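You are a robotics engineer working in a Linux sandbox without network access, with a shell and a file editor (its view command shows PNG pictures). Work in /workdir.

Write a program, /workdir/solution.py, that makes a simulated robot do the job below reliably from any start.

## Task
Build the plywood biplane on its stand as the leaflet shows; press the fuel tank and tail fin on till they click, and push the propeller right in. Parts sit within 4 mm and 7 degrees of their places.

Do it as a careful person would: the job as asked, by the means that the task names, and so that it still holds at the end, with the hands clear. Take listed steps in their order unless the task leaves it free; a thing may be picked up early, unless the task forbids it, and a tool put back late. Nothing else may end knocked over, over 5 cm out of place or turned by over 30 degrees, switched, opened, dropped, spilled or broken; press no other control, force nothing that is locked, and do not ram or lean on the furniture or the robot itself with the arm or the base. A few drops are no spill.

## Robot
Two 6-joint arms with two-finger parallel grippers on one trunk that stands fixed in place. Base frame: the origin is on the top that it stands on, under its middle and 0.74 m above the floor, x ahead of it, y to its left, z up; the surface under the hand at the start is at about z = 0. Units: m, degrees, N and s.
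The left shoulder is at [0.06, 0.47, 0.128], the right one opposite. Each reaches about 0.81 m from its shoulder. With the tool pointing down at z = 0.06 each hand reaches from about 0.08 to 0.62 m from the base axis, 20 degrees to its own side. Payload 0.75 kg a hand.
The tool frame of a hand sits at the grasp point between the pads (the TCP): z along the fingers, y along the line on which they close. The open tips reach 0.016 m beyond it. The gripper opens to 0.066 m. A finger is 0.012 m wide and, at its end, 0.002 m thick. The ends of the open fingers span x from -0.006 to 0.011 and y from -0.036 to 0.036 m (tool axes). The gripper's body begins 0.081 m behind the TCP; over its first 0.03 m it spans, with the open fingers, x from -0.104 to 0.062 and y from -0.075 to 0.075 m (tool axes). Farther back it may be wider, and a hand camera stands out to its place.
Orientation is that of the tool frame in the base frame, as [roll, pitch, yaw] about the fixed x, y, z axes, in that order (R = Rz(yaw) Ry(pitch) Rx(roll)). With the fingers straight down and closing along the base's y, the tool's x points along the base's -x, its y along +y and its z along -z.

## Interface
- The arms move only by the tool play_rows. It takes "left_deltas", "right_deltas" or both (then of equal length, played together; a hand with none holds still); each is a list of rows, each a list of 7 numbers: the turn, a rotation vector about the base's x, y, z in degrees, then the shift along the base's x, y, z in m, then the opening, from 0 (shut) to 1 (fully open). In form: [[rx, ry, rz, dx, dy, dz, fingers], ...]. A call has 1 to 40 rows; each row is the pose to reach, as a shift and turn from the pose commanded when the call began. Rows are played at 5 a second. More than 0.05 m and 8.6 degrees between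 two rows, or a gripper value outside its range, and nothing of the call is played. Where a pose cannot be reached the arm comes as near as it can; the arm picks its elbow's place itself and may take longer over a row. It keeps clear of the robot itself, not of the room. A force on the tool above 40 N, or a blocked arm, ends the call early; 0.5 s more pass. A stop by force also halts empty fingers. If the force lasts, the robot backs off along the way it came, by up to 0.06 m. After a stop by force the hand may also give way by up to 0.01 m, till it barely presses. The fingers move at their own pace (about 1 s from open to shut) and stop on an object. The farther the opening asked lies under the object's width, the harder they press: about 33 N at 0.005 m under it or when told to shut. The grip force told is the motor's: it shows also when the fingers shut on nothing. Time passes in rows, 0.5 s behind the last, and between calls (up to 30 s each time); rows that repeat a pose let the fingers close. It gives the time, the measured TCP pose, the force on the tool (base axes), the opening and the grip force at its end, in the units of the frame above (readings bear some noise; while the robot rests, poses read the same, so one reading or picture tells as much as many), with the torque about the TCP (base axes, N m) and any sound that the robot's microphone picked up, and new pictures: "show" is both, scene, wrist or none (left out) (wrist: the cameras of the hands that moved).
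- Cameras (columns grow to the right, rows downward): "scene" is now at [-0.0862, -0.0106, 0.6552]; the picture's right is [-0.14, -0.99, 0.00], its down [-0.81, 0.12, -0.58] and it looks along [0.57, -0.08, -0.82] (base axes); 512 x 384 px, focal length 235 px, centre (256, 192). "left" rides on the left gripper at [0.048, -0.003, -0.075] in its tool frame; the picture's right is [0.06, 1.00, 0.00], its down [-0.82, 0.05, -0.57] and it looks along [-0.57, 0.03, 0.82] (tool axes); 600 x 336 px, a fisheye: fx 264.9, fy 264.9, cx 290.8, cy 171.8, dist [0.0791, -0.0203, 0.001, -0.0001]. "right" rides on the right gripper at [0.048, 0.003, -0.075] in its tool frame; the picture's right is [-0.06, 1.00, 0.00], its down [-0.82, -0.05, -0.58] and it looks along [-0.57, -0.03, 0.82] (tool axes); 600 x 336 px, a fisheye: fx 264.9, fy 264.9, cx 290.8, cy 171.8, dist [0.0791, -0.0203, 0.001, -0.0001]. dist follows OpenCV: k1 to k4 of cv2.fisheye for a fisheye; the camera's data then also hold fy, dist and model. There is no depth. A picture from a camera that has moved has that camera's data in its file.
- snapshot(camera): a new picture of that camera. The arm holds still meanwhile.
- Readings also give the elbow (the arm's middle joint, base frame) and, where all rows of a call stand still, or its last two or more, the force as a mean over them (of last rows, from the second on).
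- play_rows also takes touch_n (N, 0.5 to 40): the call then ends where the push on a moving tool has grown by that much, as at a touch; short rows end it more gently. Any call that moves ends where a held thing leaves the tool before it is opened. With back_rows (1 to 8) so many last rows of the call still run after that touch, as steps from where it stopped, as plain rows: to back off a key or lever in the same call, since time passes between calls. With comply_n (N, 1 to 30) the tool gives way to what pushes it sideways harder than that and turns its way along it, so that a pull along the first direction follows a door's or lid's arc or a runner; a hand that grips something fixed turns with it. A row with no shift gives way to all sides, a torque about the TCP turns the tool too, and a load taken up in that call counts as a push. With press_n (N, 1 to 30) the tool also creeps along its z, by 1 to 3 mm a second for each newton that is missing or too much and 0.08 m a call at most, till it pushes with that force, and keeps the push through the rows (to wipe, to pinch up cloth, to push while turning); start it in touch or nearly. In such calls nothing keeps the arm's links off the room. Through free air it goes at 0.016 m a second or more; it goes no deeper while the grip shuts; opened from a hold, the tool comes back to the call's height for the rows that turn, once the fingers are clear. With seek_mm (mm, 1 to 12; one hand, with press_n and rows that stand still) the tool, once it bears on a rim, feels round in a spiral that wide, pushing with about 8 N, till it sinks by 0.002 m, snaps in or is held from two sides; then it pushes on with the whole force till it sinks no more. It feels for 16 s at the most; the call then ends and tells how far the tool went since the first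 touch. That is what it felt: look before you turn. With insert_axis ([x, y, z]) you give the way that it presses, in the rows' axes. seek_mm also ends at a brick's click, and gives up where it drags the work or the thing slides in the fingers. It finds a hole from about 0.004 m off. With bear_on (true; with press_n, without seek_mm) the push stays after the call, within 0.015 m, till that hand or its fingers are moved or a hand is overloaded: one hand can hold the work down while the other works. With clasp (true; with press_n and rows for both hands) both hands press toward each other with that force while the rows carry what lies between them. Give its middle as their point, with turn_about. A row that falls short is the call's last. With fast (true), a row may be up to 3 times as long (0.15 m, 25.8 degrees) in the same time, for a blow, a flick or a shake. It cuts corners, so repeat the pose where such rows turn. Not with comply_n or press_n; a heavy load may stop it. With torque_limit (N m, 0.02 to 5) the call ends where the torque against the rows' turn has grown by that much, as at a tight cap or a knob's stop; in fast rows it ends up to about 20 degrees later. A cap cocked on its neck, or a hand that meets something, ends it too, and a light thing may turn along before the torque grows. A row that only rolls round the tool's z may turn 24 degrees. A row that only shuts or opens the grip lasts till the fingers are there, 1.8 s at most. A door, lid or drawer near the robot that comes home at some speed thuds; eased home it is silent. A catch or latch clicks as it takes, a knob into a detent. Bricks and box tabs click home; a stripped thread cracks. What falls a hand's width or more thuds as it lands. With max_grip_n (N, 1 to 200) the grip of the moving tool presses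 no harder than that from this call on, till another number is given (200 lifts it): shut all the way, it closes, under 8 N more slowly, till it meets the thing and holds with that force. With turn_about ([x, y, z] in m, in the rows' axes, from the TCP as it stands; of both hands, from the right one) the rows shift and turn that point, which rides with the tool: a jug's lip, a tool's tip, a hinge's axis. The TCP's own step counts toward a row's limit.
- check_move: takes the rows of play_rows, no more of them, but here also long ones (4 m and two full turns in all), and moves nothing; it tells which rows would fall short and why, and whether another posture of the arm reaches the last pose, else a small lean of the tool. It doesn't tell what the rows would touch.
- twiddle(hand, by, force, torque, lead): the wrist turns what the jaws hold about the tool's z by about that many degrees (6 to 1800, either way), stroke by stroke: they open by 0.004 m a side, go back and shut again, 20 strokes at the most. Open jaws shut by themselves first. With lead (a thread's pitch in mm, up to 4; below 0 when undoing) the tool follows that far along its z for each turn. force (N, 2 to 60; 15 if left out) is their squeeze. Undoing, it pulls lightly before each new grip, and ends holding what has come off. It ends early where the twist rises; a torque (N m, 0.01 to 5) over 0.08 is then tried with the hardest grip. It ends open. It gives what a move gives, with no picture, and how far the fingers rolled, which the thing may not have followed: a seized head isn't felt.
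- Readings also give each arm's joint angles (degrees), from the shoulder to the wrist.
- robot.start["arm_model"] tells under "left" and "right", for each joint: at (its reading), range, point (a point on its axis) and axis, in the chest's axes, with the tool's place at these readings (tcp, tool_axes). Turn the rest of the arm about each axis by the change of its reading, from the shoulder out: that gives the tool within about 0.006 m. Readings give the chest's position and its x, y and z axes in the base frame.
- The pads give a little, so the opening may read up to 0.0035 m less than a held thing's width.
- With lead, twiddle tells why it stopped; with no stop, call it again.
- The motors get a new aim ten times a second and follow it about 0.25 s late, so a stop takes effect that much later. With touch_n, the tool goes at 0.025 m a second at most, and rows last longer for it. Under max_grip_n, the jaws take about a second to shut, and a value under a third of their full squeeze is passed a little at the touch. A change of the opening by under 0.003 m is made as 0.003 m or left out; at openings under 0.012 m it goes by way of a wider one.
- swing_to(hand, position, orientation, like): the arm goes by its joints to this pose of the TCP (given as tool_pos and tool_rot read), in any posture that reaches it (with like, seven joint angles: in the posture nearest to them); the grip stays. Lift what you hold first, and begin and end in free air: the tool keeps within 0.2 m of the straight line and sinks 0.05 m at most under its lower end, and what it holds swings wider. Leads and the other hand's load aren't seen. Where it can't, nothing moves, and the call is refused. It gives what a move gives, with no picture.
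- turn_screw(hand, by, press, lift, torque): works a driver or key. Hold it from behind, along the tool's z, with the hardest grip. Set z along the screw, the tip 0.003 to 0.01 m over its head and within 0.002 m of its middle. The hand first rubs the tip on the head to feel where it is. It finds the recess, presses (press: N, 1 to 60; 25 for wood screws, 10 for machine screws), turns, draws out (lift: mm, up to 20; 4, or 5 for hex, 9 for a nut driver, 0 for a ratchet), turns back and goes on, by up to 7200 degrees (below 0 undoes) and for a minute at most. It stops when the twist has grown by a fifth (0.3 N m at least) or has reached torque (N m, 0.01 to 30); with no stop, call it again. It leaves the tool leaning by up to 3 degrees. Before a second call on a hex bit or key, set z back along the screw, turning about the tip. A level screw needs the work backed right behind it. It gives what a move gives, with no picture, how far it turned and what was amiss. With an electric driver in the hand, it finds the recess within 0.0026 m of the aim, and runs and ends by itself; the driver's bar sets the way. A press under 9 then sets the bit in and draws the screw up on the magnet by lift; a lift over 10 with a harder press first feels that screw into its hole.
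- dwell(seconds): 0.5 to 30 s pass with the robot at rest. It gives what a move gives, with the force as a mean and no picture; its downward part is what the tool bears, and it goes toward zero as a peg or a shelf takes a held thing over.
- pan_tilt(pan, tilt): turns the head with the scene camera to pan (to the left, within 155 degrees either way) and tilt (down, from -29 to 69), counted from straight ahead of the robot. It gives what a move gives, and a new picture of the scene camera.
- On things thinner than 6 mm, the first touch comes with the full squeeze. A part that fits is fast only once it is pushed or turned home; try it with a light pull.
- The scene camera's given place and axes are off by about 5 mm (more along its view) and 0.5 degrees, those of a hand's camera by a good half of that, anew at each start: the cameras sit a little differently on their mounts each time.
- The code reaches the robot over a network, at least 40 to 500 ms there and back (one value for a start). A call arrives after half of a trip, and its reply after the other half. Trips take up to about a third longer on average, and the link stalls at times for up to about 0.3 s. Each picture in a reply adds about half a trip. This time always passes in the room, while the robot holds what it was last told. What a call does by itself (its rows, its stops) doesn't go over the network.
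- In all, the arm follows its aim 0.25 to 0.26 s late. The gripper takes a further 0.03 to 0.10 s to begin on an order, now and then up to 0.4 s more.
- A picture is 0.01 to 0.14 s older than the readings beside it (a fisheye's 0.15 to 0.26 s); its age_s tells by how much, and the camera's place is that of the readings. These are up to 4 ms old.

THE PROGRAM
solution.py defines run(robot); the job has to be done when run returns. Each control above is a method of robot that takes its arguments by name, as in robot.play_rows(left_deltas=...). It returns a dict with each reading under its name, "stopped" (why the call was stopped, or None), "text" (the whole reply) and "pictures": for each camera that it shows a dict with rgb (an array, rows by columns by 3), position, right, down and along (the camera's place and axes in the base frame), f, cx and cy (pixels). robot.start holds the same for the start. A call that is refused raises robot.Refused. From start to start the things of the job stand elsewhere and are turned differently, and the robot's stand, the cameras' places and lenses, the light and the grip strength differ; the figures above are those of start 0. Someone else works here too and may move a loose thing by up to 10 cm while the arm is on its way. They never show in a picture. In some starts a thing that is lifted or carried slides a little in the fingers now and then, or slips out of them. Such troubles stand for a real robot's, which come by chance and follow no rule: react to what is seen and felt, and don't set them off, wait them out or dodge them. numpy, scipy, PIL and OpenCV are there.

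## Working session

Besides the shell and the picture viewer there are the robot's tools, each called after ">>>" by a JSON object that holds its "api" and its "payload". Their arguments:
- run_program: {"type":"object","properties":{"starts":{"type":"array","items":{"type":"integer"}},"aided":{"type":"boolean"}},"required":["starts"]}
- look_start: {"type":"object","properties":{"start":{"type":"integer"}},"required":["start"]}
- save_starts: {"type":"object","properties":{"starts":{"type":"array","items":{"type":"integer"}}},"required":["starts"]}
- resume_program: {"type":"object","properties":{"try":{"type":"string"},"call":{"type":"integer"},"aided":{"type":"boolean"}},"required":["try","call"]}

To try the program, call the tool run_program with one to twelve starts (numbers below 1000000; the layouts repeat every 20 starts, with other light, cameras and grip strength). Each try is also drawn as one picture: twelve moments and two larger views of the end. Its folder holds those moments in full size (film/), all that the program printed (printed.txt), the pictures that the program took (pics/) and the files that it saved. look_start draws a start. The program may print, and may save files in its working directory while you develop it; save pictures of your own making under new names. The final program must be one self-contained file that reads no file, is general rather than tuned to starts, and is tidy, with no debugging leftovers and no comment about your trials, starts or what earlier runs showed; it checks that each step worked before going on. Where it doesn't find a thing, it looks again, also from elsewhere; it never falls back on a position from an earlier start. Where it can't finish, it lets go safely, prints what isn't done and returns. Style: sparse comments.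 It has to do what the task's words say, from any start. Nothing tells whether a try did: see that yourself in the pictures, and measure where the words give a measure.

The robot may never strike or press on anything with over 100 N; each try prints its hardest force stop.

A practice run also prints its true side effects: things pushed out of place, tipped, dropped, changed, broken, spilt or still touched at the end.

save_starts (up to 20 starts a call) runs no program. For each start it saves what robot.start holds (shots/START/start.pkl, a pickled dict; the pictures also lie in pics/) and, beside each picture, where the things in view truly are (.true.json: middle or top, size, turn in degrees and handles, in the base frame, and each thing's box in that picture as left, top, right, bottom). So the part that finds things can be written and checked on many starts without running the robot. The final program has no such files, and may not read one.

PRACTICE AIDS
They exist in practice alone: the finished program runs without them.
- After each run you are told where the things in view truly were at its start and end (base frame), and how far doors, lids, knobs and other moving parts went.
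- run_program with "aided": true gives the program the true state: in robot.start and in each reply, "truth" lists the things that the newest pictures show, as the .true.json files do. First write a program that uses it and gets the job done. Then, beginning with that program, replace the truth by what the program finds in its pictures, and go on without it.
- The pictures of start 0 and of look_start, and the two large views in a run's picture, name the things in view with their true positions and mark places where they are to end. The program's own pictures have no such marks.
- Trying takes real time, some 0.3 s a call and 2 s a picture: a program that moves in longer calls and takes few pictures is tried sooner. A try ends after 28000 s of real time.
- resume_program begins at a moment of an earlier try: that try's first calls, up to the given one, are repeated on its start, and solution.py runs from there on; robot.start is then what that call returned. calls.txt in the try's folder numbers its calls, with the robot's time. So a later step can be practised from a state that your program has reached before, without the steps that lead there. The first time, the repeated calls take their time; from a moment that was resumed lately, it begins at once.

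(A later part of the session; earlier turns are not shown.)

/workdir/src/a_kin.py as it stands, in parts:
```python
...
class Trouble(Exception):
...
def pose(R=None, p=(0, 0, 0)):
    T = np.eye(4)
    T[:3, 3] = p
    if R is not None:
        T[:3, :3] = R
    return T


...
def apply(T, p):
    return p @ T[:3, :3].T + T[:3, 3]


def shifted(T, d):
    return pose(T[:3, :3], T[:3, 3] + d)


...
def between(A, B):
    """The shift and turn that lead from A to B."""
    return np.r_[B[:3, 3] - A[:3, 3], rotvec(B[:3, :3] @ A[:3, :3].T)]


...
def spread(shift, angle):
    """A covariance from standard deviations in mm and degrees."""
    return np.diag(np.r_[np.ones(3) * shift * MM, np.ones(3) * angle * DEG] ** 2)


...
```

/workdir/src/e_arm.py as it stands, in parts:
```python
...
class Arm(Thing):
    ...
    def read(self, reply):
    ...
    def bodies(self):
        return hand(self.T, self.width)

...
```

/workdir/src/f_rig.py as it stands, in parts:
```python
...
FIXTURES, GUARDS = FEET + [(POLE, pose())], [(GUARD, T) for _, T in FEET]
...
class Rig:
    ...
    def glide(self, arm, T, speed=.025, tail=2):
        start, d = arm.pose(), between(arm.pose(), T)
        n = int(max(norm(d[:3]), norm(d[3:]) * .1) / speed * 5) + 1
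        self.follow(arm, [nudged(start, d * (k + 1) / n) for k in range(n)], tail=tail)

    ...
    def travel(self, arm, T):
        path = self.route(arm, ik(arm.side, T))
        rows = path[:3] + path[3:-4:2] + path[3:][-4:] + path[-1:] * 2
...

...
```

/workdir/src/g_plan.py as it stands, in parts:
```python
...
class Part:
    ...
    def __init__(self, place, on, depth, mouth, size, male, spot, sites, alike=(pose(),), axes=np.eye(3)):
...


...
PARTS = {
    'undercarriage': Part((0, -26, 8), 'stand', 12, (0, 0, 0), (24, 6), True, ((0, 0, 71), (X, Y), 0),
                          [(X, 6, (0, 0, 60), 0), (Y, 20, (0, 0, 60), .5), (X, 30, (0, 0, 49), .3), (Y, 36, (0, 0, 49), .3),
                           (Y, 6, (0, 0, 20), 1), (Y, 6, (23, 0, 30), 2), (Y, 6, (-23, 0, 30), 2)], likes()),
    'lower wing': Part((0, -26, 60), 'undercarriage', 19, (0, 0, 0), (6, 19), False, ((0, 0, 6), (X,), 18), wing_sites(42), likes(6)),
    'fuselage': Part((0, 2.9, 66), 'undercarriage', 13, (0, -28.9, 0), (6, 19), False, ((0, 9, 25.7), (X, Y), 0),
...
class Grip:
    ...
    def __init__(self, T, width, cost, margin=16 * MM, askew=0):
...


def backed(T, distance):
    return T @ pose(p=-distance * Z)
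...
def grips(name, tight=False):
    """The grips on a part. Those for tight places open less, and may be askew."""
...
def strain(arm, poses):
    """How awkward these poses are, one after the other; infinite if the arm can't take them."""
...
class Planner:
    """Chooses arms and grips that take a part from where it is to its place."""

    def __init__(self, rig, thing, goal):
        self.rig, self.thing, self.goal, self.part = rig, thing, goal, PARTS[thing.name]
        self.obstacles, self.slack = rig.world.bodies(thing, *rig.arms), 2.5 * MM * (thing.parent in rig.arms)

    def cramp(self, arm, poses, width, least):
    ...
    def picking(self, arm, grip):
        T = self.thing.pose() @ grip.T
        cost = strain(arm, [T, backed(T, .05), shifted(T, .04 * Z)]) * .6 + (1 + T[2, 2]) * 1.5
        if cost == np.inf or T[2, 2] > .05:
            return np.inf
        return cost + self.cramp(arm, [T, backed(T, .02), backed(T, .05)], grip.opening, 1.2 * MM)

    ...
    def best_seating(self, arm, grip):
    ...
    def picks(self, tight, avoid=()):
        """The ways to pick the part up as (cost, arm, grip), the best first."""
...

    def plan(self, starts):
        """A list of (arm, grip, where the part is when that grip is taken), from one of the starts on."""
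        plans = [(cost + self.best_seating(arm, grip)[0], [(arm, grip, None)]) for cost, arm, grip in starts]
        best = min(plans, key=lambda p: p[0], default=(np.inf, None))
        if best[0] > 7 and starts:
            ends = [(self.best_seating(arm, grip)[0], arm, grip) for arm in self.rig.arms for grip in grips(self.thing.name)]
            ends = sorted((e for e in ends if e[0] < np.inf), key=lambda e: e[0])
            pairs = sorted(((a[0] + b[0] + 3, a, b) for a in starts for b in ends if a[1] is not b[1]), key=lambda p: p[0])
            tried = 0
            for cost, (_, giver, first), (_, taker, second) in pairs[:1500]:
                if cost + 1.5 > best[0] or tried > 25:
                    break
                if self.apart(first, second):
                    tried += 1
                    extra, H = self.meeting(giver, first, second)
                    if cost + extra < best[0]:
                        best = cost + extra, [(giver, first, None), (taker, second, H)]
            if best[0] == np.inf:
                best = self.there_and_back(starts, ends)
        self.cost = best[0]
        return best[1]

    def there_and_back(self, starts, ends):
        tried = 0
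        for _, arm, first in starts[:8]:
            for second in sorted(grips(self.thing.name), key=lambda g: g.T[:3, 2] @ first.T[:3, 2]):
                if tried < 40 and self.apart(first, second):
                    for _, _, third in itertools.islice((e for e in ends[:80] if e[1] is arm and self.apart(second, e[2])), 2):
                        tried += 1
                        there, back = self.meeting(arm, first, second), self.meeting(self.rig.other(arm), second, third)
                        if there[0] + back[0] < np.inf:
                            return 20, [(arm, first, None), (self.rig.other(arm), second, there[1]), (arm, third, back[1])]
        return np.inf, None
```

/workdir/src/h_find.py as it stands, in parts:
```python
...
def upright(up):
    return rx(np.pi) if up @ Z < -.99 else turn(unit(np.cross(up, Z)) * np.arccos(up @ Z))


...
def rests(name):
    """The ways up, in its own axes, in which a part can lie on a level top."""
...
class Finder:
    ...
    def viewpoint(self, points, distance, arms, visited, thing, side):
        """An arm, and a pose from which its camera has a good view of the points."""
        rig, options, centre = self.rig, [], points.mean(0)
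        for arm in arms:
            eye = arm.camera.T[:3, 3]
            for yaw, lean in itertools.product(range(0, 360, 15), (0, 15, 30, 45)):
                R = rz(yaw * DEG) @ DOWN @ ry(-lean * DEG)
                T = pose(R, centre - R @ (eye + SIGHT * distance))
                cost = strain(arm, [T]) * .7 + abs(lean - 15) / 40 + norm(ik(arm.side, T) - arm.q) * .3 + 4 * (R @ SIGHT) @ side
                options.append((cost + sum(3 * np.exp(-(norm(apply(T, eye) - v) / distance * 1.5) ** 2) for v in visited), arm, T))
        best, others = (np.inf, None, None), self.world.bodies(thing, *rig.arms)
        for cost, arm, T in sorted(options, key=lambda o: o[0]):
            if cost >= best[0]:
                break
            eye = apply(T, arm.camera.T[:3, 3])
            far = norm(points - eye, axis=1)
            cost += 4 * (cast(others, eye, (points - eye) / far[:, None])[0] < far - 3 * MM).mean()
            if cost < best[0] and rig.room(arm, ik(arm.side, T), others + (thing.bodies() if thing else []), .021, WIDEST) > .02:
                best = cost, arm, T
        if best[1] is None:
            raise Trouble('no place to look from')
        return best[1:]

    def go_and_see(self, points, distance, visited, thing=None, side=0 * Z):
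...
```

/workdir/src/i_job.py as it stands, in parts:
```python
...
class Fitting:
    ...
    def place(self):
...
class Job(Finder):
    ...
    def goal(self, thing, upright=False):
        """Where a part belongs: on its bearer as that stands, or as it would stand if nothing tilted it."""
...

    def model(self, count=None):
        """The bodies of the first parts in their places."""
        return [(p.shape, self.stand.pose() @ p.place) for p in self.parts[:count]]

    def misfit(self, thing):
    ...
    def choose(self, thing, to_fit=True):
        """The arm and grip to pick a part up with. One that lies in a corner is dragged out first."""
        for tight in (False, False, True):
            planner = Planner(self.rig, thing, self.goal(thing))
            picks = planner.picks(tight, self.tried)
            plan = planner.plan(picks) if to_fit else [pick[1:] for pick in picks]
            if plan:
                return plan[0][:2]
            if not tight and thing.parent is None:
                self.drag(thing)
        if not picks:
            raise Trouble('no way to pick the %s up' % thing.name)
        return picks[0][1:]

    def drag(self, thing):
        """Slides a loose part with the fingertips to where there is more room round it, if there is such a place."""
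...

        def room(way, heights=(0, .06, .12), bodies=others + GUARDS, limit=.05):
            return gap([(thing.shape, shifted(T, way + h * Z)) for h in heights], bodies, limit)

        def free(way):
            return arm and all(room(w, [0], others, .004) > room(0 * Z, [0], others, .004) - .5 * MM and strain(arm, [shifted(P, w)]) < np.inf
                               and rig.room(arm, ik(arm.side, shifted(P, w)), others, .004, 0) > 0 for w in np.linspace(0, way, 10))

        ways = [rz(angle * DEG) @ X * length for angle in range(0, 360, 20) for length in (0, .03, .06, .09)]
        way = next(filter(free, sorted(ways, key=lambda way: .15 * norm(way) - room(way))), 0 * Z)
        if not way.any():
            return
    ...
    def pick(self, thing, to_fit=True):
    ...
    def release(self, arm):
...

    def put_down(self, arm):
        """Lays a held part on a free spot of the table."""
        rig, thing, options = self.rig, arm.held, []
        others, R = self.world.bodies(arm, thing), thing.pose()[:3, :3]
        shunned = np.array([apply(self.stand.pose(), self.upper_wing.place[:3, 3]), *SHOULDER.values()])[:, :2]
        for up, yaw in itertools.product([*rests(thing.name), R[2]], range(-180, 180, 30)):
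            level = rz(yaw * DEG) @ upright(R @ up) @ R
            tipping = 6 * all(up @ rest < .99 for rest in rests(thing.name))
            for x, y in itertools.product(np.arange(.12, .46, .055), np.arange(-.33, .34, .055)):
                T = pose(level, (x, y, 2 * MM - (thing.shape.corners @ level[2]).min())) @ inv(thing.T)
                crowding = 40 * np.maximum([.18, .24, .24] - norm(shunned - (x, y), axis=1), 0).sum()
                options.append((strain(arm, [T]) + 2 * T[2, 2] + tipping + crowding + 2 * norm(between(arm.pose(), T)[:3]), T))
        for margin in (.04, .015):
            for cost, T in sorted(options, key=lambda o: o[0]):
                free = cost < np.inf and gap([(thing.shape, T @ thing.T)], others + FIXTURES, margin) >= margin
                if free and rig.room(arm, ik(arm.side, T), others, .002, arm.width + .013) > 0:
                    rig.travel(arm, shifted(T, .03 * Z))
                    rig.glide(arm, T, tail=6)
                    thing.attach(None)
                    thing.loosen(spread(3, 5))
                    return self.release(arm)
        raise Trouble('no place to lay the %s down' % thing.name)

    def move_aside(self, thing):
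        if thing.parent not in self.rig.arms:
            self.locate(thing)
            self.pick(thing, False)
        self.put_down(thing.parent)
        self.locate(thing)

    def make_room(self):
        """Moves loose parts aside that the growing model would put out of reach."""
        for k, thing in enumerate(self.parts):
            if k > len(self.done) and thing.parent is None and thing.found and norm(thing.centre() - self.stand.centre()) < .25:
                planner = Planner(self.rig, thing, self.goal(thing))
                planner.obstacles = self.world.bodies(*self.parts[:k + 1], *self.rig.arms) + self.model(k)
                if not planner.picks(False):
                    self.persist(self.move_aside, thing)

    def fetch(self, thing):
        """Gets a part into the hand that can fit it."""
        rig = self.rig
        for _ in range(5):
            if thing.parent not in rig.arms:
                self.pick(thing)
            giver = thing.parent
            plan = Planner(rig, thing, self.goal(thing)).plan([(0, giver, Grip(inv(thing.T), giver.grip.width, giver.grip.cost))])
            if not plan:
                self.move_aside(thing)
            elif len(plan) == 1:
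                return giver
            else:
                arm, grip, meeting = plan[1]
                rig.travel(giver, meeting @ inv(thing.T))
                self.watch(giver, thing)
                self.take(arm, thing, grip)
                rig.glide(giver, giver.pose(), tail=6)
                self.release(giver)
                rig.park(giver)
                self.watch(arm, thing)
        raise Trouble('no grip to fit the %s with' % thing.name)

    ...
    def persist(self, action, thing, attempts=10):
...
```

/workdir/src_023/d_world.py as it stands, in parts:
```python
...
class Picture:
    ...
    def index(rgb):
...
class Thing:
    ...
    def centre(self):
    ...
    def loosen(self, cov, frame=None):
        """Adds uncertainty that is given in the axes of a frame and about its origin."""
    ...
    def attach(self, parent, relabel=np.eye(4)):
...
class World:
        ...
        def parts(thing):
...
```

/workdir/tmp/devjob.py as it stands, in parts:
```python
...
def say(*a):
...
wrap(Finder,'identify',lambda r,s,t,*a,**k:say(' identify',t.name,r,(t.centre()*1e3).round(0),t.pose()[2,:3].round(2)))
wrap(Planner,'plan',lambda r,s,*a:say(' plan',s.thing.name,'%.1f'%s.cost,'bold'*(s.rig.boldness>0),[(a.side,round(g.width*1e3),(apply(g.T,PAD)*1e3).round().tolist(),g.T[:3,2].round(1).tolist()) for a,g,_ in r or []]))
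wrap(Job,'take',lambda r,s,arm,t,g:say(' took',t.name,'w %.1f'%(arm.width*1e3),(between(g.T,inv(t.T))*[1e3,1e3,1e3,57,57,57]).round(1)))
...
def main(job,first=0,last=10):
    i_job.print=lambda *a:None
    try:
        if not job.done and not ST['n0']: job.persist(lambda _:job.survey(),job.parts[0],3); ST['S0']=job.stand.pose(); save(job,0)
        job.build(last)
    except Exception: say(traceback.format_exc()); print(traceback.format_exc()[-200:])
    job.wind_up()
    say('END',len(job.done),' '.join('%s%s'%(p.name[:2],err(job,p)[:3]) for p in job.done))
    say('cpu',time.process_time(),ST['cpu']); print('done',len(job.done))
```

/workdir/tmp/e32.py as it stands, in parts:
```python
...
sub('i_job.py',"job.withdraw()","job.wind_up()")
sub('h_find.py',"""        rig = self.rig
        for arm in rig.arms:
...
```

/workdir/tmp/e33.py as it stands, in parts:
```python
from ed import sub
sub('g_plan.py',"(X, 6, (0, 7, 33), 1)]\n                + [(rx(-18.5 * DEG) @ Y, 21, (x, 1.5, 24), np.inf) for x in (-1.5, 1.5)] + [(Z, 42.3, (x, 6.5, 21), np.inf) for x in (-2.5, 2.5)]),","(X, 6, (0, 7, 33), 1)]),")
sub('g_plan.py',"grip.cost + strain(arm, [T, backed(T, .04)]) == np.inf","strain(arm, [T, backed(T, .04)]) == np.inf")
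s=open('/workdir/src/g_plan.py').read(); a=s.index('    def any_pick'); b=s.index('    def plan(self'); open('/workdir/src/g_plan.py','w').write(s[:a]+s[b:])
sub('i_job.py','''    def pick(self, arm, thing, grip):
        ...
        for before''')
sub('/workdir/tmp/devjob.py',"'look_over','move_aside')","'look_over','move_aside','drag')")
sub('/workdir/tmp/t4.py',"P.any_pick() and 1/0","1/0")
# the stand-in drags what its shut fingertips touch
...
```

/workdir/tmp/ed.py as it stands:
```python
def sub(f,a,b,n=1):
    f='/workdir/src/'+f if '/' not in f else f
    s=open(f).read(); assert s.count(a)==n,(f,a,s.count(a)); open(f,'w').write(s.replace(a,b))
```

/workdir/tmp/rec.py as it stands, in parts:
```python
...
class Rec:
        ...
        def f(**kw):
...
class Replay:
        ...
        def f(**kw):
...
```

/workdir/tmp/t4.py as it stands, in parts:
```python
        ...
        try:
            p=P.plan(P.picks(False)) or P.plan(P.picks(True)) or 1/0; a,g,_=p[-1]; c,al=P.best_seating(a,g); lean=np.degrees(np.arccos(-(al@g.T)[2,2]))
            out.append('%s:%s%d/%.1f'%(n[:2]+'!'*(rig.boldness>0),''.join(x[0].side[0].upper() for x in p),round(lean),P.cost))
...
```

```bash
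cd /workdir/tmp && python3 - <<'EOF'
from ed import sub
sub('h_find.py',"np.arccos(up @ Z))","np.arccos(min(up @ Z, 1)))")
sub('/workdir/tmp/devjob.py',"i_job.print=lambda *a:None","i_job.print=lambda *a:isinstance(a[0],Trouble) or say(' TROUBLE other',traceback.format_exc()[-700:])")
EOF
cd /workdir; export OMP_NUM_THREADS=1; (python3 tmp/fake.py 15 2>&1 | tail -8; python3 tmp/fake.py 3 2>&1 | tail -8) & (python3 tmp/fake.py 2 2>&1 | tail -8; python3 tmp/fake.py 16 2>&1 | tail -8); wait; for s in 15 2 3 16; do echo == $s; grep -E 'TROUBLE| > |END|Error|bold' /tmp/f$s/log.txt | grep -vE 'press|search' | cut -c1-120; done
```

```text
done 10
done 10
~~~~~~~~^^^^^^^^^^^^^^^^^^^^^^^^^^^^^^^^^^^^^^
  File "/workdir/src/i_job.py", line 488, in persist
    raise Trouble('giving up on the %s' % thing.name)
a_kin.Trouble: giving up on the undercarriage

done 0
it, thing)
    ~~~~~~~~~~~~^^^^^^^^^^^^^^^^^^^
  File "/workdir/src/i_job.py", line 488, in persist
    raise Trouble('giving up on the %s' % thing.name)
a_kin.Trouble: giving up on the undercarriage

done 10
== 15
56 0  > move_aside fin
59 0  > drag fin
85 0  > put_down left
488 959 END 10 un[ 0.   0.1 -0.1] lo[ 0.1  0.  -0. ] fu[0.1 0.  0. ] st[0.1 0.  0.1] st[ 0.2 -0.   0.2] up[0.1 0.  0. ] 
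== 2
182 0  TROUBLE the strut is not home
182 0  > recover strut
306 0  plan tailplane 2.5 bold [('left', 34, [0.0, 0.0, 5.0], [0.0, -0.1, -1.0])]
314 569  TROUBLE the fingers did not close on the tailplane
314 569  > recover tailplane
320 0  plan tailplane 2.8 bold [('left', 34, [0.0, 0.0, 5.0], [-0.3, -0.1, -1.0])]
328 590  TROUBLE the fingers did not close on the tailplane
328 590  > recover tailplane
334 0  plan tailplane 3.8 bold [('left', 34, [0.0, 0.0, 5.0], [0.0, -0.1, -1.0])]
342 616  TROUBLE the fingers did not close on the tailplane
342 616  > recover tailplane
348 0  plan tailplane 16.1 bold [('left', 34, [0.0, 0.0, 5.0], [-0.9, -0.1, -0.5]), ('right', 6, [-28.0, 9.0, 3.0], [0.7
359 0  plan tailplane 4.4 bold [('left', 34, [-0.0, 0.0, 5.0], [-0.9, -0.1, -0.5])]
502 934 END 10 un[-0. -0.  0.] lo[ 0.  -0.   0.1] fu[ 0.  -0.   0.1] st[-0. -0. -0.] st[ 0.1 -0.1  0.2] up[ 0.1 -0.   0.
== 3
33 0  TROUBLE no place to look from
37 0  TROUBLE no place to look from
39 0  TROUBLE no place to look from
41 0  TROUBLE no place to look from
46 0  TROUBLE no place to look from
49 0  TROUBLE no place to look from
58 0  TROUBLE no place to look from
82 0  TROUBLE no place to look from
82 0  TROUBLE the tank is not to be found
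82 0  > recover undercarriage
97 0  TROUBLE no place to look from
101 0  TROUBLE no place to look from
103 0  TROUBLE no place to look from
103 0  TROUBLE no place to look from
109 0  TROUBLE no place to look from
112 0  TROUBLE no place to look from
141 0  TROUBLE no place to look from
145 0  TROUBLE the tank is not to be found
145 0  > recover undercarriage
160 0  TROUBLE no place to look from
164 0  TROUBLE no place to look from
166 0  TROUBLE no place to look from
166 0  TROUBLE no place to look from
172 0  TROUBLE no place to look from
175 0  TROUBLE no place to look from
204 0  TROUBLE no place to look from
208 0  TROUBLE the tank is not to be found
208 0  TROUBLE giving up on the undercarriage
209 528 END 0 
== 16
175 0  TROUBLE the strut is not home
175 0  > recover strut
359 0  > drag fin
372 0  > drag fin
372 0  plan fin inf bold []
382 0  plan fin 20.0 bold [('left', 28, [1.0, -1.0, 9.0], [1.0, -0.0, 0.3]), ('right', 6, [0.0, 7.0, 33.0], [0.0, -1.0, 
397 0  plan fin 8.3 bold [('right', 6, [-0.0, 7.0, 33.0], [-0.0, -1.0, -0.2]), ('left', 16, [0.0, -1.0, 8.0], [0.0, 0.5,
412 0  plan fin 3.8 bold [('left', 16, [-0.0, -1.0, 8.0], [-0.0, 0.5, -0.9])]
500 0  TROUBLE no place to look from
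500 0  > recover undercarriage
501 973  TROUBLE no place to look from
501 973  > recover undercarriage
502 973  TROUBLE no place to look from
502 973  > recover undercarriage
503 973  TROUBLE no place to look from
503 973  > recover undercarriage
504 973  TROUBLE no place to look from
504 973  > recover undercarriage
505 973  TROUBLE no place to look from
505 973  > recover undercarriage
506 973  TROUBLE no place to look from
506 973  > recover undercarriage
507 973  TROUBLE no place to look from
507 973  > recover undercarriage
508 973  TROUBLE no place to look from
508 973  > recover undercarriage
509 973  TROUBLE no place to look from
509 973  TROUBLE giving up on the undercarriage
510 976 END 10 un[ 0.   0.1 -0. ] lo[ 0.   0.1 -0.1] fu[-0.   0.1  0. ] st[-0.   0.1 -0.1] st[-0.2  0.  -0.3] up[-0.1  0
```

```bash
cd /workdir; export OMP_NUM_THREADS=1; awk '$1>=355 && $1<=385' /tmp/f16/log.txt | cut -c1-170; awk '$1>=165 && $1<=176' /tmp/f16/log.txt | cut -c1-170;  awk '$1>=24 && $1<=42' /tmp/f3/log.txt | cut -c1-170; grep 'identify tank' runs/023_start3/log.txt
```

```text
356 0   look *stand:1.00/14 fusel:0.95/134 under:0.98/14 lower:0.95/39 *fusel:0.98/194 upper:1.00/83 tank:1.00/76 *tailp:1.00/113 prope:0.95/43
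356 0 DONE tailplane [ 0.1 -0.  -0.2 -0.5 -0.1 -0. ] clicks 0
356 0 saved 8 call 356
359 0   look stand:1.00/86 wing :1.00/192 under:0.96/38 upper:1.00/16 *fin:0.96/88
359 0  plan fin inf  []
359 0  > drag fin
361 0   look wing :1.00/135 *fin:0.99/98
364 0   look wing :1.00/69 *fin:1.00/43
370 0   look stand:1.00/77 wing :1.00/187 under:0.92/55 lower:1.00/92 fusel:0.99/87 upper:1.00/71 tank:1.00/14
370 0  identify fin True [276. 204.   7.] [-0.99  0.01 -0.17]
372 0   look stand:0.98/93 wing :0.99/69 under:0.94/75 lower:1.00/94 fusel:1.00/51 strut:1.00/62 *fin:0.99/101
372 0  plan fin inf  []
372 0  > drag fin
372 0  plan fin inf bold []
375 0   look wing :0.99/81 *fin:1.00/75
377 0   look wing :0.99/80 *fin:0.99/91
380 716  took fin w 26.8 [ 0.  0.  0.  0.  0. -0.]
382 0   look wing :1.00/46 *fin:0.99/93
382 0  plan fin 20.0 bold [('left', 28, [1.0, -1.0, 9.0], [1.0, -0.0, 0.3]), ('right', 6, [0.0, 7.0, 33.0], [0.0, -1.0, -0.3]), ('left', 16, [0.0, -1.0, 8.0], [0.0, 0.5, 
384 0   look *stand:0.00/0 fusel:1.00/71 *fin:0.99/92
165 0   look *stand:0.99/22 wing :1.00/42 *lower:0.97/14 fusel:0.97/74 *strut:0.98/136
165 0    stage [ 0.6  0.6 -2.5  1.   0.2  0.2 -2. ] read [  4.7   2.8 -11.3] seen [  4.7   2.7 -11.2] rot [ 1.2 -3.2 -0.2] S [323.8  60.9]
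167 0   look *stand:1.00/21 wing :1.00/69 *lower:1.00/63 fusel:0.99/19 *strut:0.98/169 upper:1.00/24 fin:0.91/88
167 0    stage [  2.4   1.4 -11.7   0.    0.1   0.1  -2. ] read [  5.8   2.5 -19.5] seen [  6.    2.5 -19.6] rot [-0.  -1.5 -0.1] S [323.9  60.8]
171 0   look *stand:1.00/31 wing :1.00/83 *lower:0.84/43 fusel:0.99/22 *strut:0.96/133 upper:0.98/53 fin:0.87/70
175 0   look stand:1.00/121 wing :1.00/23 fusel:0.98/23 *lower:0.98/151 fusel:0.99/170 strut:0.99/17 *strut:0.91/91 upper:0.96/21
175 0    misfit strut [  6.4 -13.6   1.2   0.1]
175 0  TROUBLE the strut is not home
175 0  > recover strut
24 50   look stand:0.94/50 wing :1.00/49 fusel:0.97/71 lower:0.95/39 upper:1.00/37
26 0   look stand:1.00/168 wing :0.99/46 fusel:0.99/117 upper:0.98/23
26 0  identify fuselage True [ 141. -102.   35.] [-0.   -0.01  1.  ]
29 0   look left:0.99/152 stand:1.00/38 fusel:0.99/132 under:0.98/72 *fusel:0.99/152 strut:0.93/51 strut:0.86/35 prope:0.98/23
29 0  > search tank
31 66   look stand:0.94/51 wing :1.00/48 fusel:0.98/70 lower:0.95/39 fusel:0.85/42 upper:1.00/37
33 0   look left:1.00/152 stand:1.00/31 wing :0.96/81 lower:0.99/129 upper:0.99/86 tailp:1.00/52
33 0  identify tank True [156. 366.   4.] [-0.    0.03  1.  ]
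33 0  TROUBLE no place to look from
35 79   look stand:0.99/51 wing :1.00/46 fusel:0.98/73 lower:0.96/35 fusel:0.91/46 upper:1.00/35
37 0   look wing :0.97/58 lower:0.98/115 upper:0.99/117 tailp:0.99/57
37 0  identify tank True [158. 368.   6.] [ 0. -0.  1.]
37 0  TROUBLE no place to look from
39 0   look wing :0.97/121 lower:0.99/233 upper:0.99/126 tailp:0.98/60
39 0  identify tank False [158. 367.   7.] [-0.01 -0.01  1.  ]
39 0  identify tank True [148. 379.   2.] [ 0.3   0.43 -0.85]
39 0  TROUBLE no place to look from
41 0   look stand:0.97/45 wing :0.99/148 lower:0.99/137 upper:0.99/150 tailp:0.99/71
41 0  identify tank True [157. 367.   6.] [0.   0.01 1.  ]
41 0  TROUBLE no place to look from
30 0  identify tank True [161. 367.   8.] [0.01 0.02 1.  ]
```

```bash
cd /workdir/tmp && python3 - <<'EOF'
from ed import sub
sub('i_job.py','''        def room(way, heights=(0, .06, .12), bodies=others + GUARDS, limit=.05):
            return gap([(thing.shape, shifted(T, way + h * Z)) for h in heights], bodies, limit)

        def free(way):
            return arm and all(room(w, [0], others, .004) > room(0 * Z, [0], others, .004) - .5 * MM and strain(arm, [shifted(P, w)]) < np.inf
                               and rig.room(arm, ik(arm.side, shifted(P, w)), others, .004, 0) > 0 for w in np.linspace(0, way, 10))

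        ways = [rz(angle * DEG) @ X * length for angle in range(0, 360, 20) for length in (0, .03, .06, .09)]
        way = next(filter(free, sorted(ways, key=lambda way: .15 * norm(way) - room(way))), 0 * Z)
''','''        def room(way, limit, bodies=others + GUARDS):
            return gap([(thing.shape, shifted(T, way))], bodies, limit)

        def cramp(way):
            return .15 * norm(way) - min(3 * room(way, .04), room(way + .06 * Z, .1), room(way + .12 * Z, .1))

        def free(way):
            return arm and all(room(w, .004, others) > room(0 * Z, .004, others) - .5 * MM and strain(arm, [shifted(P, w)]) < np.inf
                               and rig.room(arm, ik(arm.side, shifted(P, w)), others, .004, 0) > 0 for w in np.linspace(0, way, 10))

        ways = [0 * Z] + [rz(angle * DEG) @ X * length for angle in range(0, 360, 20) for length in (.03, .06, .09)]
        way = next(filter(free, sorted(ways, key=cramp)), 0 * Z)
''')
sub('h_find.py','''        if best[1] is None:
            raise Trouble('no place to look from')
        return best[1:]
''','''        if best[1] is None and distance > .26:
            raise Trouble('no place to look from')
        return best[1:] if best[1] else self.viewpoint(points, distance + .04, arms, visited, thing, side)
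''')
EOF
cd /workdir; export OMP_NUM_THREADS=1; (python3 tmp/fake.py 3 2>&1 | tail -8) & (python3 tmp/fake.py 16 2>&1 | tail -8); wait; for s in 3 16; do echo == $s; grep -E 'TROUBLE| > |END|Error|bold|plan fin|identify fin' /tmp/f$s/log.txt | grep -vE 'press|search' | cut -c1-120; done
```

```text
done 10
done 10
== 3
37 0  identify fin True [210. 198.   6.] [-0.99  0.05 -0.12]
162 0  TROUBLE the strut is not home
162 0  > recover strut
343 0  plan fin 7.1  [('left', 28, [0.0, -1.0, 8.0], [1.0, 0.0, 0.3]), ('right', 6, [0.0, 2.0, 22.0], [0.0, 0.0, -1.0])]
353 0  plan fin 5.3  [('left', 28, [0.0, -1.0, 9.0], [1.0, 0.0, 0.3]), ('right', 6, [0.0, 2.0, 22.0], [0.0, 0.0, -1.0])]
368 0  plan fin 0.9  [('right', 6, [0.0, 2.0, 20.0], [0.0, 0.0, -1.0])]
455 898 END 10 un[-0.  0.  0.] lo[0. 0. 0.] fu[-0.  0. -0.] st[ 0.2 -0.1  0.1] st[-0.   0.1  0.1] up[-0.   0.1  0. ] ta[
== 16
23 0  identify fin True [283. 232.   6.] [-0.99  0.01 -0.16]
175 0  TROUBLE the strut is not home
175 0  > recover strut
359 0  plan fin inf  []
359 0  > drag fin
370 0  identify fin True [198. 203.   5.] [-0.99  0.03 -0.14]
372 0  plan fin 20.0  [('left', 28, [0.0, -1.0, 8.0], [1.0, 0.0, -0.3]), ('right', 16, [0.0, -1.0, 8.0], [0.0, 0.0, 1.0]
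382 0  plan fin 20.0  [('left', 28, [0.0, -1.0, 8.0], [1.0, 0.0, -0.3]), ('right', 16, [0.0, -1.0, 8.0], [0.0, 0.0, 1.0]
387 0  TROUBLE the fin is not where it should be
387 0  > recover fin
388 735  > look_over
392 0  plan fin 20.0  [('left', 28, [0.0, -1.0, 9.0], [1.0, 0.0, -0.3]), ('right', 16, [0.0, -1.0, 8.0], [0.0, 0.0, 1.0]
396 0  TROUBLE the fin is not where it should be
396 0  > recover fin
397 759  > look_over
401 0  plan fin 20.0  [('left', 28, [0.0, -1.0, 9.0], [1.0, 0.0, -0.3]), ('right', 16, [0.0, -1.0, 8.0], [0.0, 0.0, 1.0]
405 0  TROUBLE the fin is not where it should be
405 0  > recover fin
406 783  > look_over
410 0  > put_down left
417 0  plan fin inf  []
417 0  > drag fin
417 0  plan fin inf  []
417 0  > drag fin
417 0  plan fin inf bold []
427 0  plan fin 20.0 bold [('left', 28, [0.0, -1.0, 9.0], [1.0, 0.0, 0.3]), ('right', 6, [0.0, 7.0, 33.0], [0.0, -1.0, -
442 0  plan fin 8.2 bold [('right', 6, [-0.0, 7.0, 33.0], [-0.0, -1.0, -0.3]), ('left', 16, [0.0, -1.0, 8.0], [0.0, 0.5,
457 0  plan fin 3.8 bold [('left', 16, [-0.0, -1.0, 9.0], [-0.0, 0.5, -0.9])]
548 1091 END 10 un[-0.  0. -0.] lo[-0.  0. -0.] fu[ 0. -0.  0.] st[ 0.1  0.  -0.1] st[-0.1  0.1 -0.1] up[0. 0. 0.] ta[-0
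```

```bash
cd /workdir/tmp && python3 - <<'EOF'
from ed import sub
s=open('/workdir/src/g_plan.py').read(); s=s[:s.index('\n    def there_and_back')]; open('/workdir/src/g_plan.py','w').write(s)
sub('g_plan.py',"""            if best[0] == np.inf:
                best = self.there_and_back(starts, ends)
""","")
sub('g_plan.py',"""    def __init__(self, rig, thing, goal):
        self.rig, self.thing, self.goal, self.part = rig, thing, goal, PARTS[thing.name]
        self.obstacles, self.slack = rig.world.bodies(thing, *rig.arms), 2.5 * MM * (thing.parent in rig.arms)
""","""    def __init__(self, rig, thing, goal, obstacles=None):
        self.rig, self.thing, self.start, self.goal, self.part = rig, thing, thing.pose(), goal, PARTS[thing.name]
        self.obstacles = obstacles or rig.world.bodies(thing, *rig.arms)
        self.slack = 2.5 * MM * (thing.parent in rig.arms and not obstacles)
""")
sub('g_plan.py',"T = self.thing.pose() @ grip.T\n        cost = strain(arm, [T, backed(T, .05), shifted","T = self.start @ grip.T\n        cost = strain(arm, [T, backed(T, .05), shifted")
sub('g_plan.py',"""            ends = [(self.best_seating(arm, grip)[0], arm, grip) for arm in self.rig.arms for grip in grips(self.thing.name)]
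            ends = sorted((e for e in ends if e[0] < np.inf), key=lambda e: e[0])
            pairs = sorted(((a[0] + b[0] + 3, a, b) for a in starts for b in ends""","""            pairs = sorted(((a[0] + b[0] + 3, a, b) for a in starts for b in self.ends""")
sub('g_plan.py',"""    def plan(self, starts):
""","""    @functools.cached_property
    def ends(self):
        found = [(self.best_seating(arm, grip)[0], arm, grip) for arm in self.rig.arms for grip in grips(self.thing.name)]
        return [f for f in found if f[0] < np.inf]

    def plan(self, starts):
""")
sub('g_plan.py',"""\"\"\"A list of (arm, grip, where the part is when that grip is taken), from one of the starts on.\"\"\"""","""\"\"\"The least cost from one of the starts on, and a list of (arm, grip, where that grip is taken).\"\"\"""")
sub('g_plan.py',"""        self.cost = best[0]
        return best[1]
""","""        return best if best[0] < np.inf else (np.inf, None)
""")
sub('i_job.py',"""            plan = planner.plan(picks) if to_fit else [pick[1:] for pick in picks]
            if plan:
                return plan[0][:2]
            if not tight and thing.parent is None:
                self.drag(thing)
        if not picks:
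            raise Trouble('no way to pick the %s up' % thing.name)
        return picks[0][1:]
""","""            if picks:
                plan = to_fit and planner.plan(picks)[1]
                return plan[0][:2] if plan else picks[0][1:]
            if not tight and thing.parent is None:
                self.drag(thing)
        raise Trouble('no way to pick the %s up' % thing.name)
""")
sub('i_job.py',"giver.grip.width, giver.grip.cost))])\n","giver.grip.width, giver.grip.cost))])[1]\n")
sub('i_job.py','''    def model(self, count=None):
        """The bodies of the first parts in their places."""
        return [(p.shape, self.stand.pose() @ p.place) for p in self.parts[:count]]
''','''    def foresee(self, thing):
        """A planner for the time when the parts before this one are in their places."""
        k, S = self.parts.index(thing), self.stand.pose()
        obstacles = self.world.bodies(*self.parts[:k + 1], *self.rig.arms) + [(p.shape, S @ p.place) for p in self.parts[:k]]
        return Planner(self.rig, thing, S @ thing.place, obstacles)
''')
s=open('/workdir/src/i_job.py').read(); a=s.index('    def put_down'); b=s.index('    def move_aside')
s=s[:a]+'''    def put_down(self, arm):
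        """Lays a held part on a free spot of the table, turned so that it can be fitted from there."""
        rig, thing, options = self.rig, arm.held, []
        others, R, planner = self.world.bodies(arm, thing), thing.pose()[:3, :3], self.foresee(thing)
        shunned = np.array([apply(self.stand.pose(), self.upper_wing.place[:3, 3]), *SHOULDER.values()])[:, :2]

        def effort(T):
            crowding = 40 * np.maximum([.18, .24, .24] - norm(shunned - apply(T, thing.shape.mid)[:2], axis=1), 0).sum()
            return strain(arm, [T @ inv(thing.T)]) + 2 * (T @ inv(thing.T))[2, 2] + crowding + 2 * norm(between(thing.pose(), T)[:3])

        def free(T, margin):
            return (effort(T) < np.inf and gap([(thing.shape, T)], others + FIXTURES, margin) >= margin
                    and rig.room(arm, ik(arm.side, T @ inv(thing.T)), others, .002, arm.width + .013) > 0)

        def prospect(T):
            planner.start = T
            return min(planner.plan(planner.picks(False))[0], 20)

        for margin in (.04, .015):
            for up, yaw in itertools.product([*rests(thing.name), R[2]], range(0, 360, 30)) if not options else ():
                level = rz(yaw * DEG) @ upright(R @ up) @ R
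                height, tipping = 2 * MM - (thing.shape.corners @ level[2]).min(), all(up @ rest < .99 for rest in rests(thing.name))
                spots = [pose(level, (x, y, height)) for x in np.arange(.12, .46, .055) for y in np.arange(-.33, .34, .055)]
                options += [(effort(T) + 20 * tipping, T) for T in itertools.islice((T for T in sorted(spots, key=effort) if free(T, margin)), 1)]
        if not options:
            raise Trouble('no place to lay the %s down' % thing.name)
        T = min(sorted(options, key=lambda o: o[0])[:10], key=lambda o: o[0] + prospect(o[1]))[1] @ inv(thing.T)
        rig.travel(arm, shifted(T, .03 * Z))
        rig.glide(arm, T, tail=6)
        thing.attach(None)
        thing.loosen(spread(3, 5))
        self.release(arm)

'''+s[b:]
open('/workdir/src/i_job.py','w').write(s)
sub('i_job.py','''        for k, thing in enumerate(self.parts):
            if k > len(self.done) and thing.parent is None and thing.found and norm(thing.centre() - self.stand.centre()) < .25:
                planner = Planner(self.rig, thing, self.goal(thing))
                planner.obstacles = self.world.bodies(*self.parts[:k + 1], *self.rig.arms) + self.model(k)
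                if not planner.picks(False):
                    self.persist(self.move_aside, thing)
''','''        for thing in self.parts[len(self.done) + 1:]:
            near = thing.found and thing.parent is None and norm(thing.centre() - self.stand.centre()) < .25
            if near and not self.foresee(thing).picks(False):
                self.persist(self.move_aside, thing)
''')
sub('/workdir/tmp/devjob.py',"'%.1f'%s.cost","'%.1f'%r[0]"); sub('/workdir/tmp/devjob.py',"in r or []]","in r[1] or []]")
sub('/workdir/tmp/t4.py',"p=P.plan(P.picks(False)) or P.plan(P.picks(True)) or 1/0;","P.cost,p=P.plan(P.picks(False) or P.picks(True)); p or 1/0;")
EOF
cd /workdir; export OMP_NUM_THREADS=1; (python3 tmp/fake.py 15 2>&1 | tail -8) & (python3 tmp/fake.py 16 2>&1 | tail -8); wait; for s in 15 16; do echo == $s; grep -E 'TROUBLE| > |END|Error|bold|plan fin|identify fin|cpu' /tmp/f$s/log.txt | grep -vE 'press|search' | cut -c1-120; done
```

```text
done 10
done 10
== 15
24 0  identify fin True [261.  86.   6.] [-0.99 -0.03 -0.14]
56 0  > move_aside fin
59 0  > drag fin
71 0  identify fin True [288.  78.   8.] [-0.99 -0.04 -0.16]
85 0  > put_down left
85 0  plan fin 5.1  [('left', 28, [0.0, -1.0, 8.0], [1.0, 0.0, 0.3]), ('right', 6, [0.0, 2.0, 22.0], [0.0, 0.0, -1.0])]
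85 0  plan fin 5.0  [('left', 28, [0.0, -1.0, 8.0], [1.0, 0.0, 0.3]), ('right', 6, [0.0, 2.0, 22.0], [0.0, 0.0, -1.0])]
85 0  plan fin 5.1  [('left', 28, [0.0, -1.0, 8.0], [1.0, 0.0, 0.3]), ('right', 6, [0.0, 2.0, 22.0], [0.0, 0.0, -1.0])]
85 0  plan fin 5.1  [('left', 28, [0.0, -1.0, 8.0], [1.0, 0.0, 0.3]), ('right', 6, [0.0, 2.0, 22.0], [0.0, 0.0, -1.0])]
85 0  plan fin 5.1  [('left', 28, [0.0, -1.0, 8.0], [1.0, 0.0, 0.3]), ('right', 6, [0.0, 2.0, 22.0], [0.0, 0.0, -1.0])]
85 0  plan fin 5.0  [('left', 28, [0.0, -1.0, 8.0], [1.0, 0.0, 0.3]), ('right', 6, [0.0, 2.0, 22.0], [0.0, 0.0, -1.0])]
85 0  plan fin 4.9  [('left', 28, [0.0, -1.0, 8.0], [0.9, 0.0, -0.5])]
85 0  plan fin 5.0  [('left', 28, [0.0, -1.0, 8.0], [0.9, 0.0, -0.5])]
85 0  plan fin 4.3  [('left', 28, [0.0, -1.0, 8.0], [0.7, 0.0, -0.7])]
85 0  plan fin 4.3  [('left', 28, [0.0, -1.0, 8.0], [0.7, 0.0, -0.7])]
375 0  plan fin 4.5  [('left', 28, [0.0, -1.0, 8.0], [0.7, 0.0, -0.7])]
385 0  plan fin 3.1  [('left', 28, [0.0, -1.0, 8.0], [0.7, -0.0, -0.7])]
474 931 END 10 un[-0.   0.1 -0. ] lo[0. 0. 0.] fu[ 0. -0.  0.] st[0.1 0.  0. ] st[ 0.1 -0.1  0.2] up[0. 0. 0.] ta[-0.   
474 931 cpu 61.584911846 4.677527825999937
== 16
23 0  identify fin True [283. 232.   6.] [-0.99  0.02 -0.16]
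175 0  TROUBLE the strut is not home
175 0  > recover strut
359 0  plan fin inf  []
369 0  plan fin inf  []
369 0  > move_aside fin
369 0  > put_down left
369 0  plan fin 6.7  [('right', 28, [0.0, -1.0, 8.0], [0.7, 0.0, 0.7]), ('left', 6, [0.0, 2.0, 22.0], [0.0, 0.3, -1.0])]
369 0  plan fin inf  []
369 0  plan fin 6.8  [('right', 28, [0.0, -1.0, 8.0], [0.7, 0.0, 0.7]), ('left', 6, [0.0, 2.0, 22.0], [0.0, 0.3, -1.0])]
369 0  plan fin inf  []
369 0  plan fin 4.8  [('left', 28, [0.0, -1.0, 8.0], [0.7, 0.0, -0.7])]
369 0  plan fin 4.8  [('left', 28, [0.0, -1.0, 8.0], [0.7, 0.0, -0.7])]
369 0  plan fin 4.4  [('left', 28, [0.0, -1.0, 8.0], [0.7, 0.0, -0.7])]
369 0  plan fin 4.4  [('left', 28, [0.0, -1.0, 8.0], [0.7, 0.0, -0.7])]
369 0  plan fin 5.1  [('left', 28, [0.0, -1.0, 8.0], [0.9, 0.0, -0.5])]
369 0  plan fin 5.0  [('left', 28, [0.0, -1.0, 8.0], [0.9, 0.0, -0.5])]
376 0  plan fin 4.4  [('left', 28, [0.0, -1.0, 8.0], [0.7, 0.0, -0.7])]
386 0  plan fin 2.8  [('left', 28, [0.0, -1.0, 8.0], [0.7, 0.0, -0.7])]
477 915 END 10 un[-0.   0.1 -0. ] lo[-0.  0. -0.] fu[-0.   0.1  0.1] st[ 0.  -0.   0.1] st[-0.1  0.  -0.2] up[-0.1  0.  
477 915 cpu 59.722526163 4.641513520000056
```

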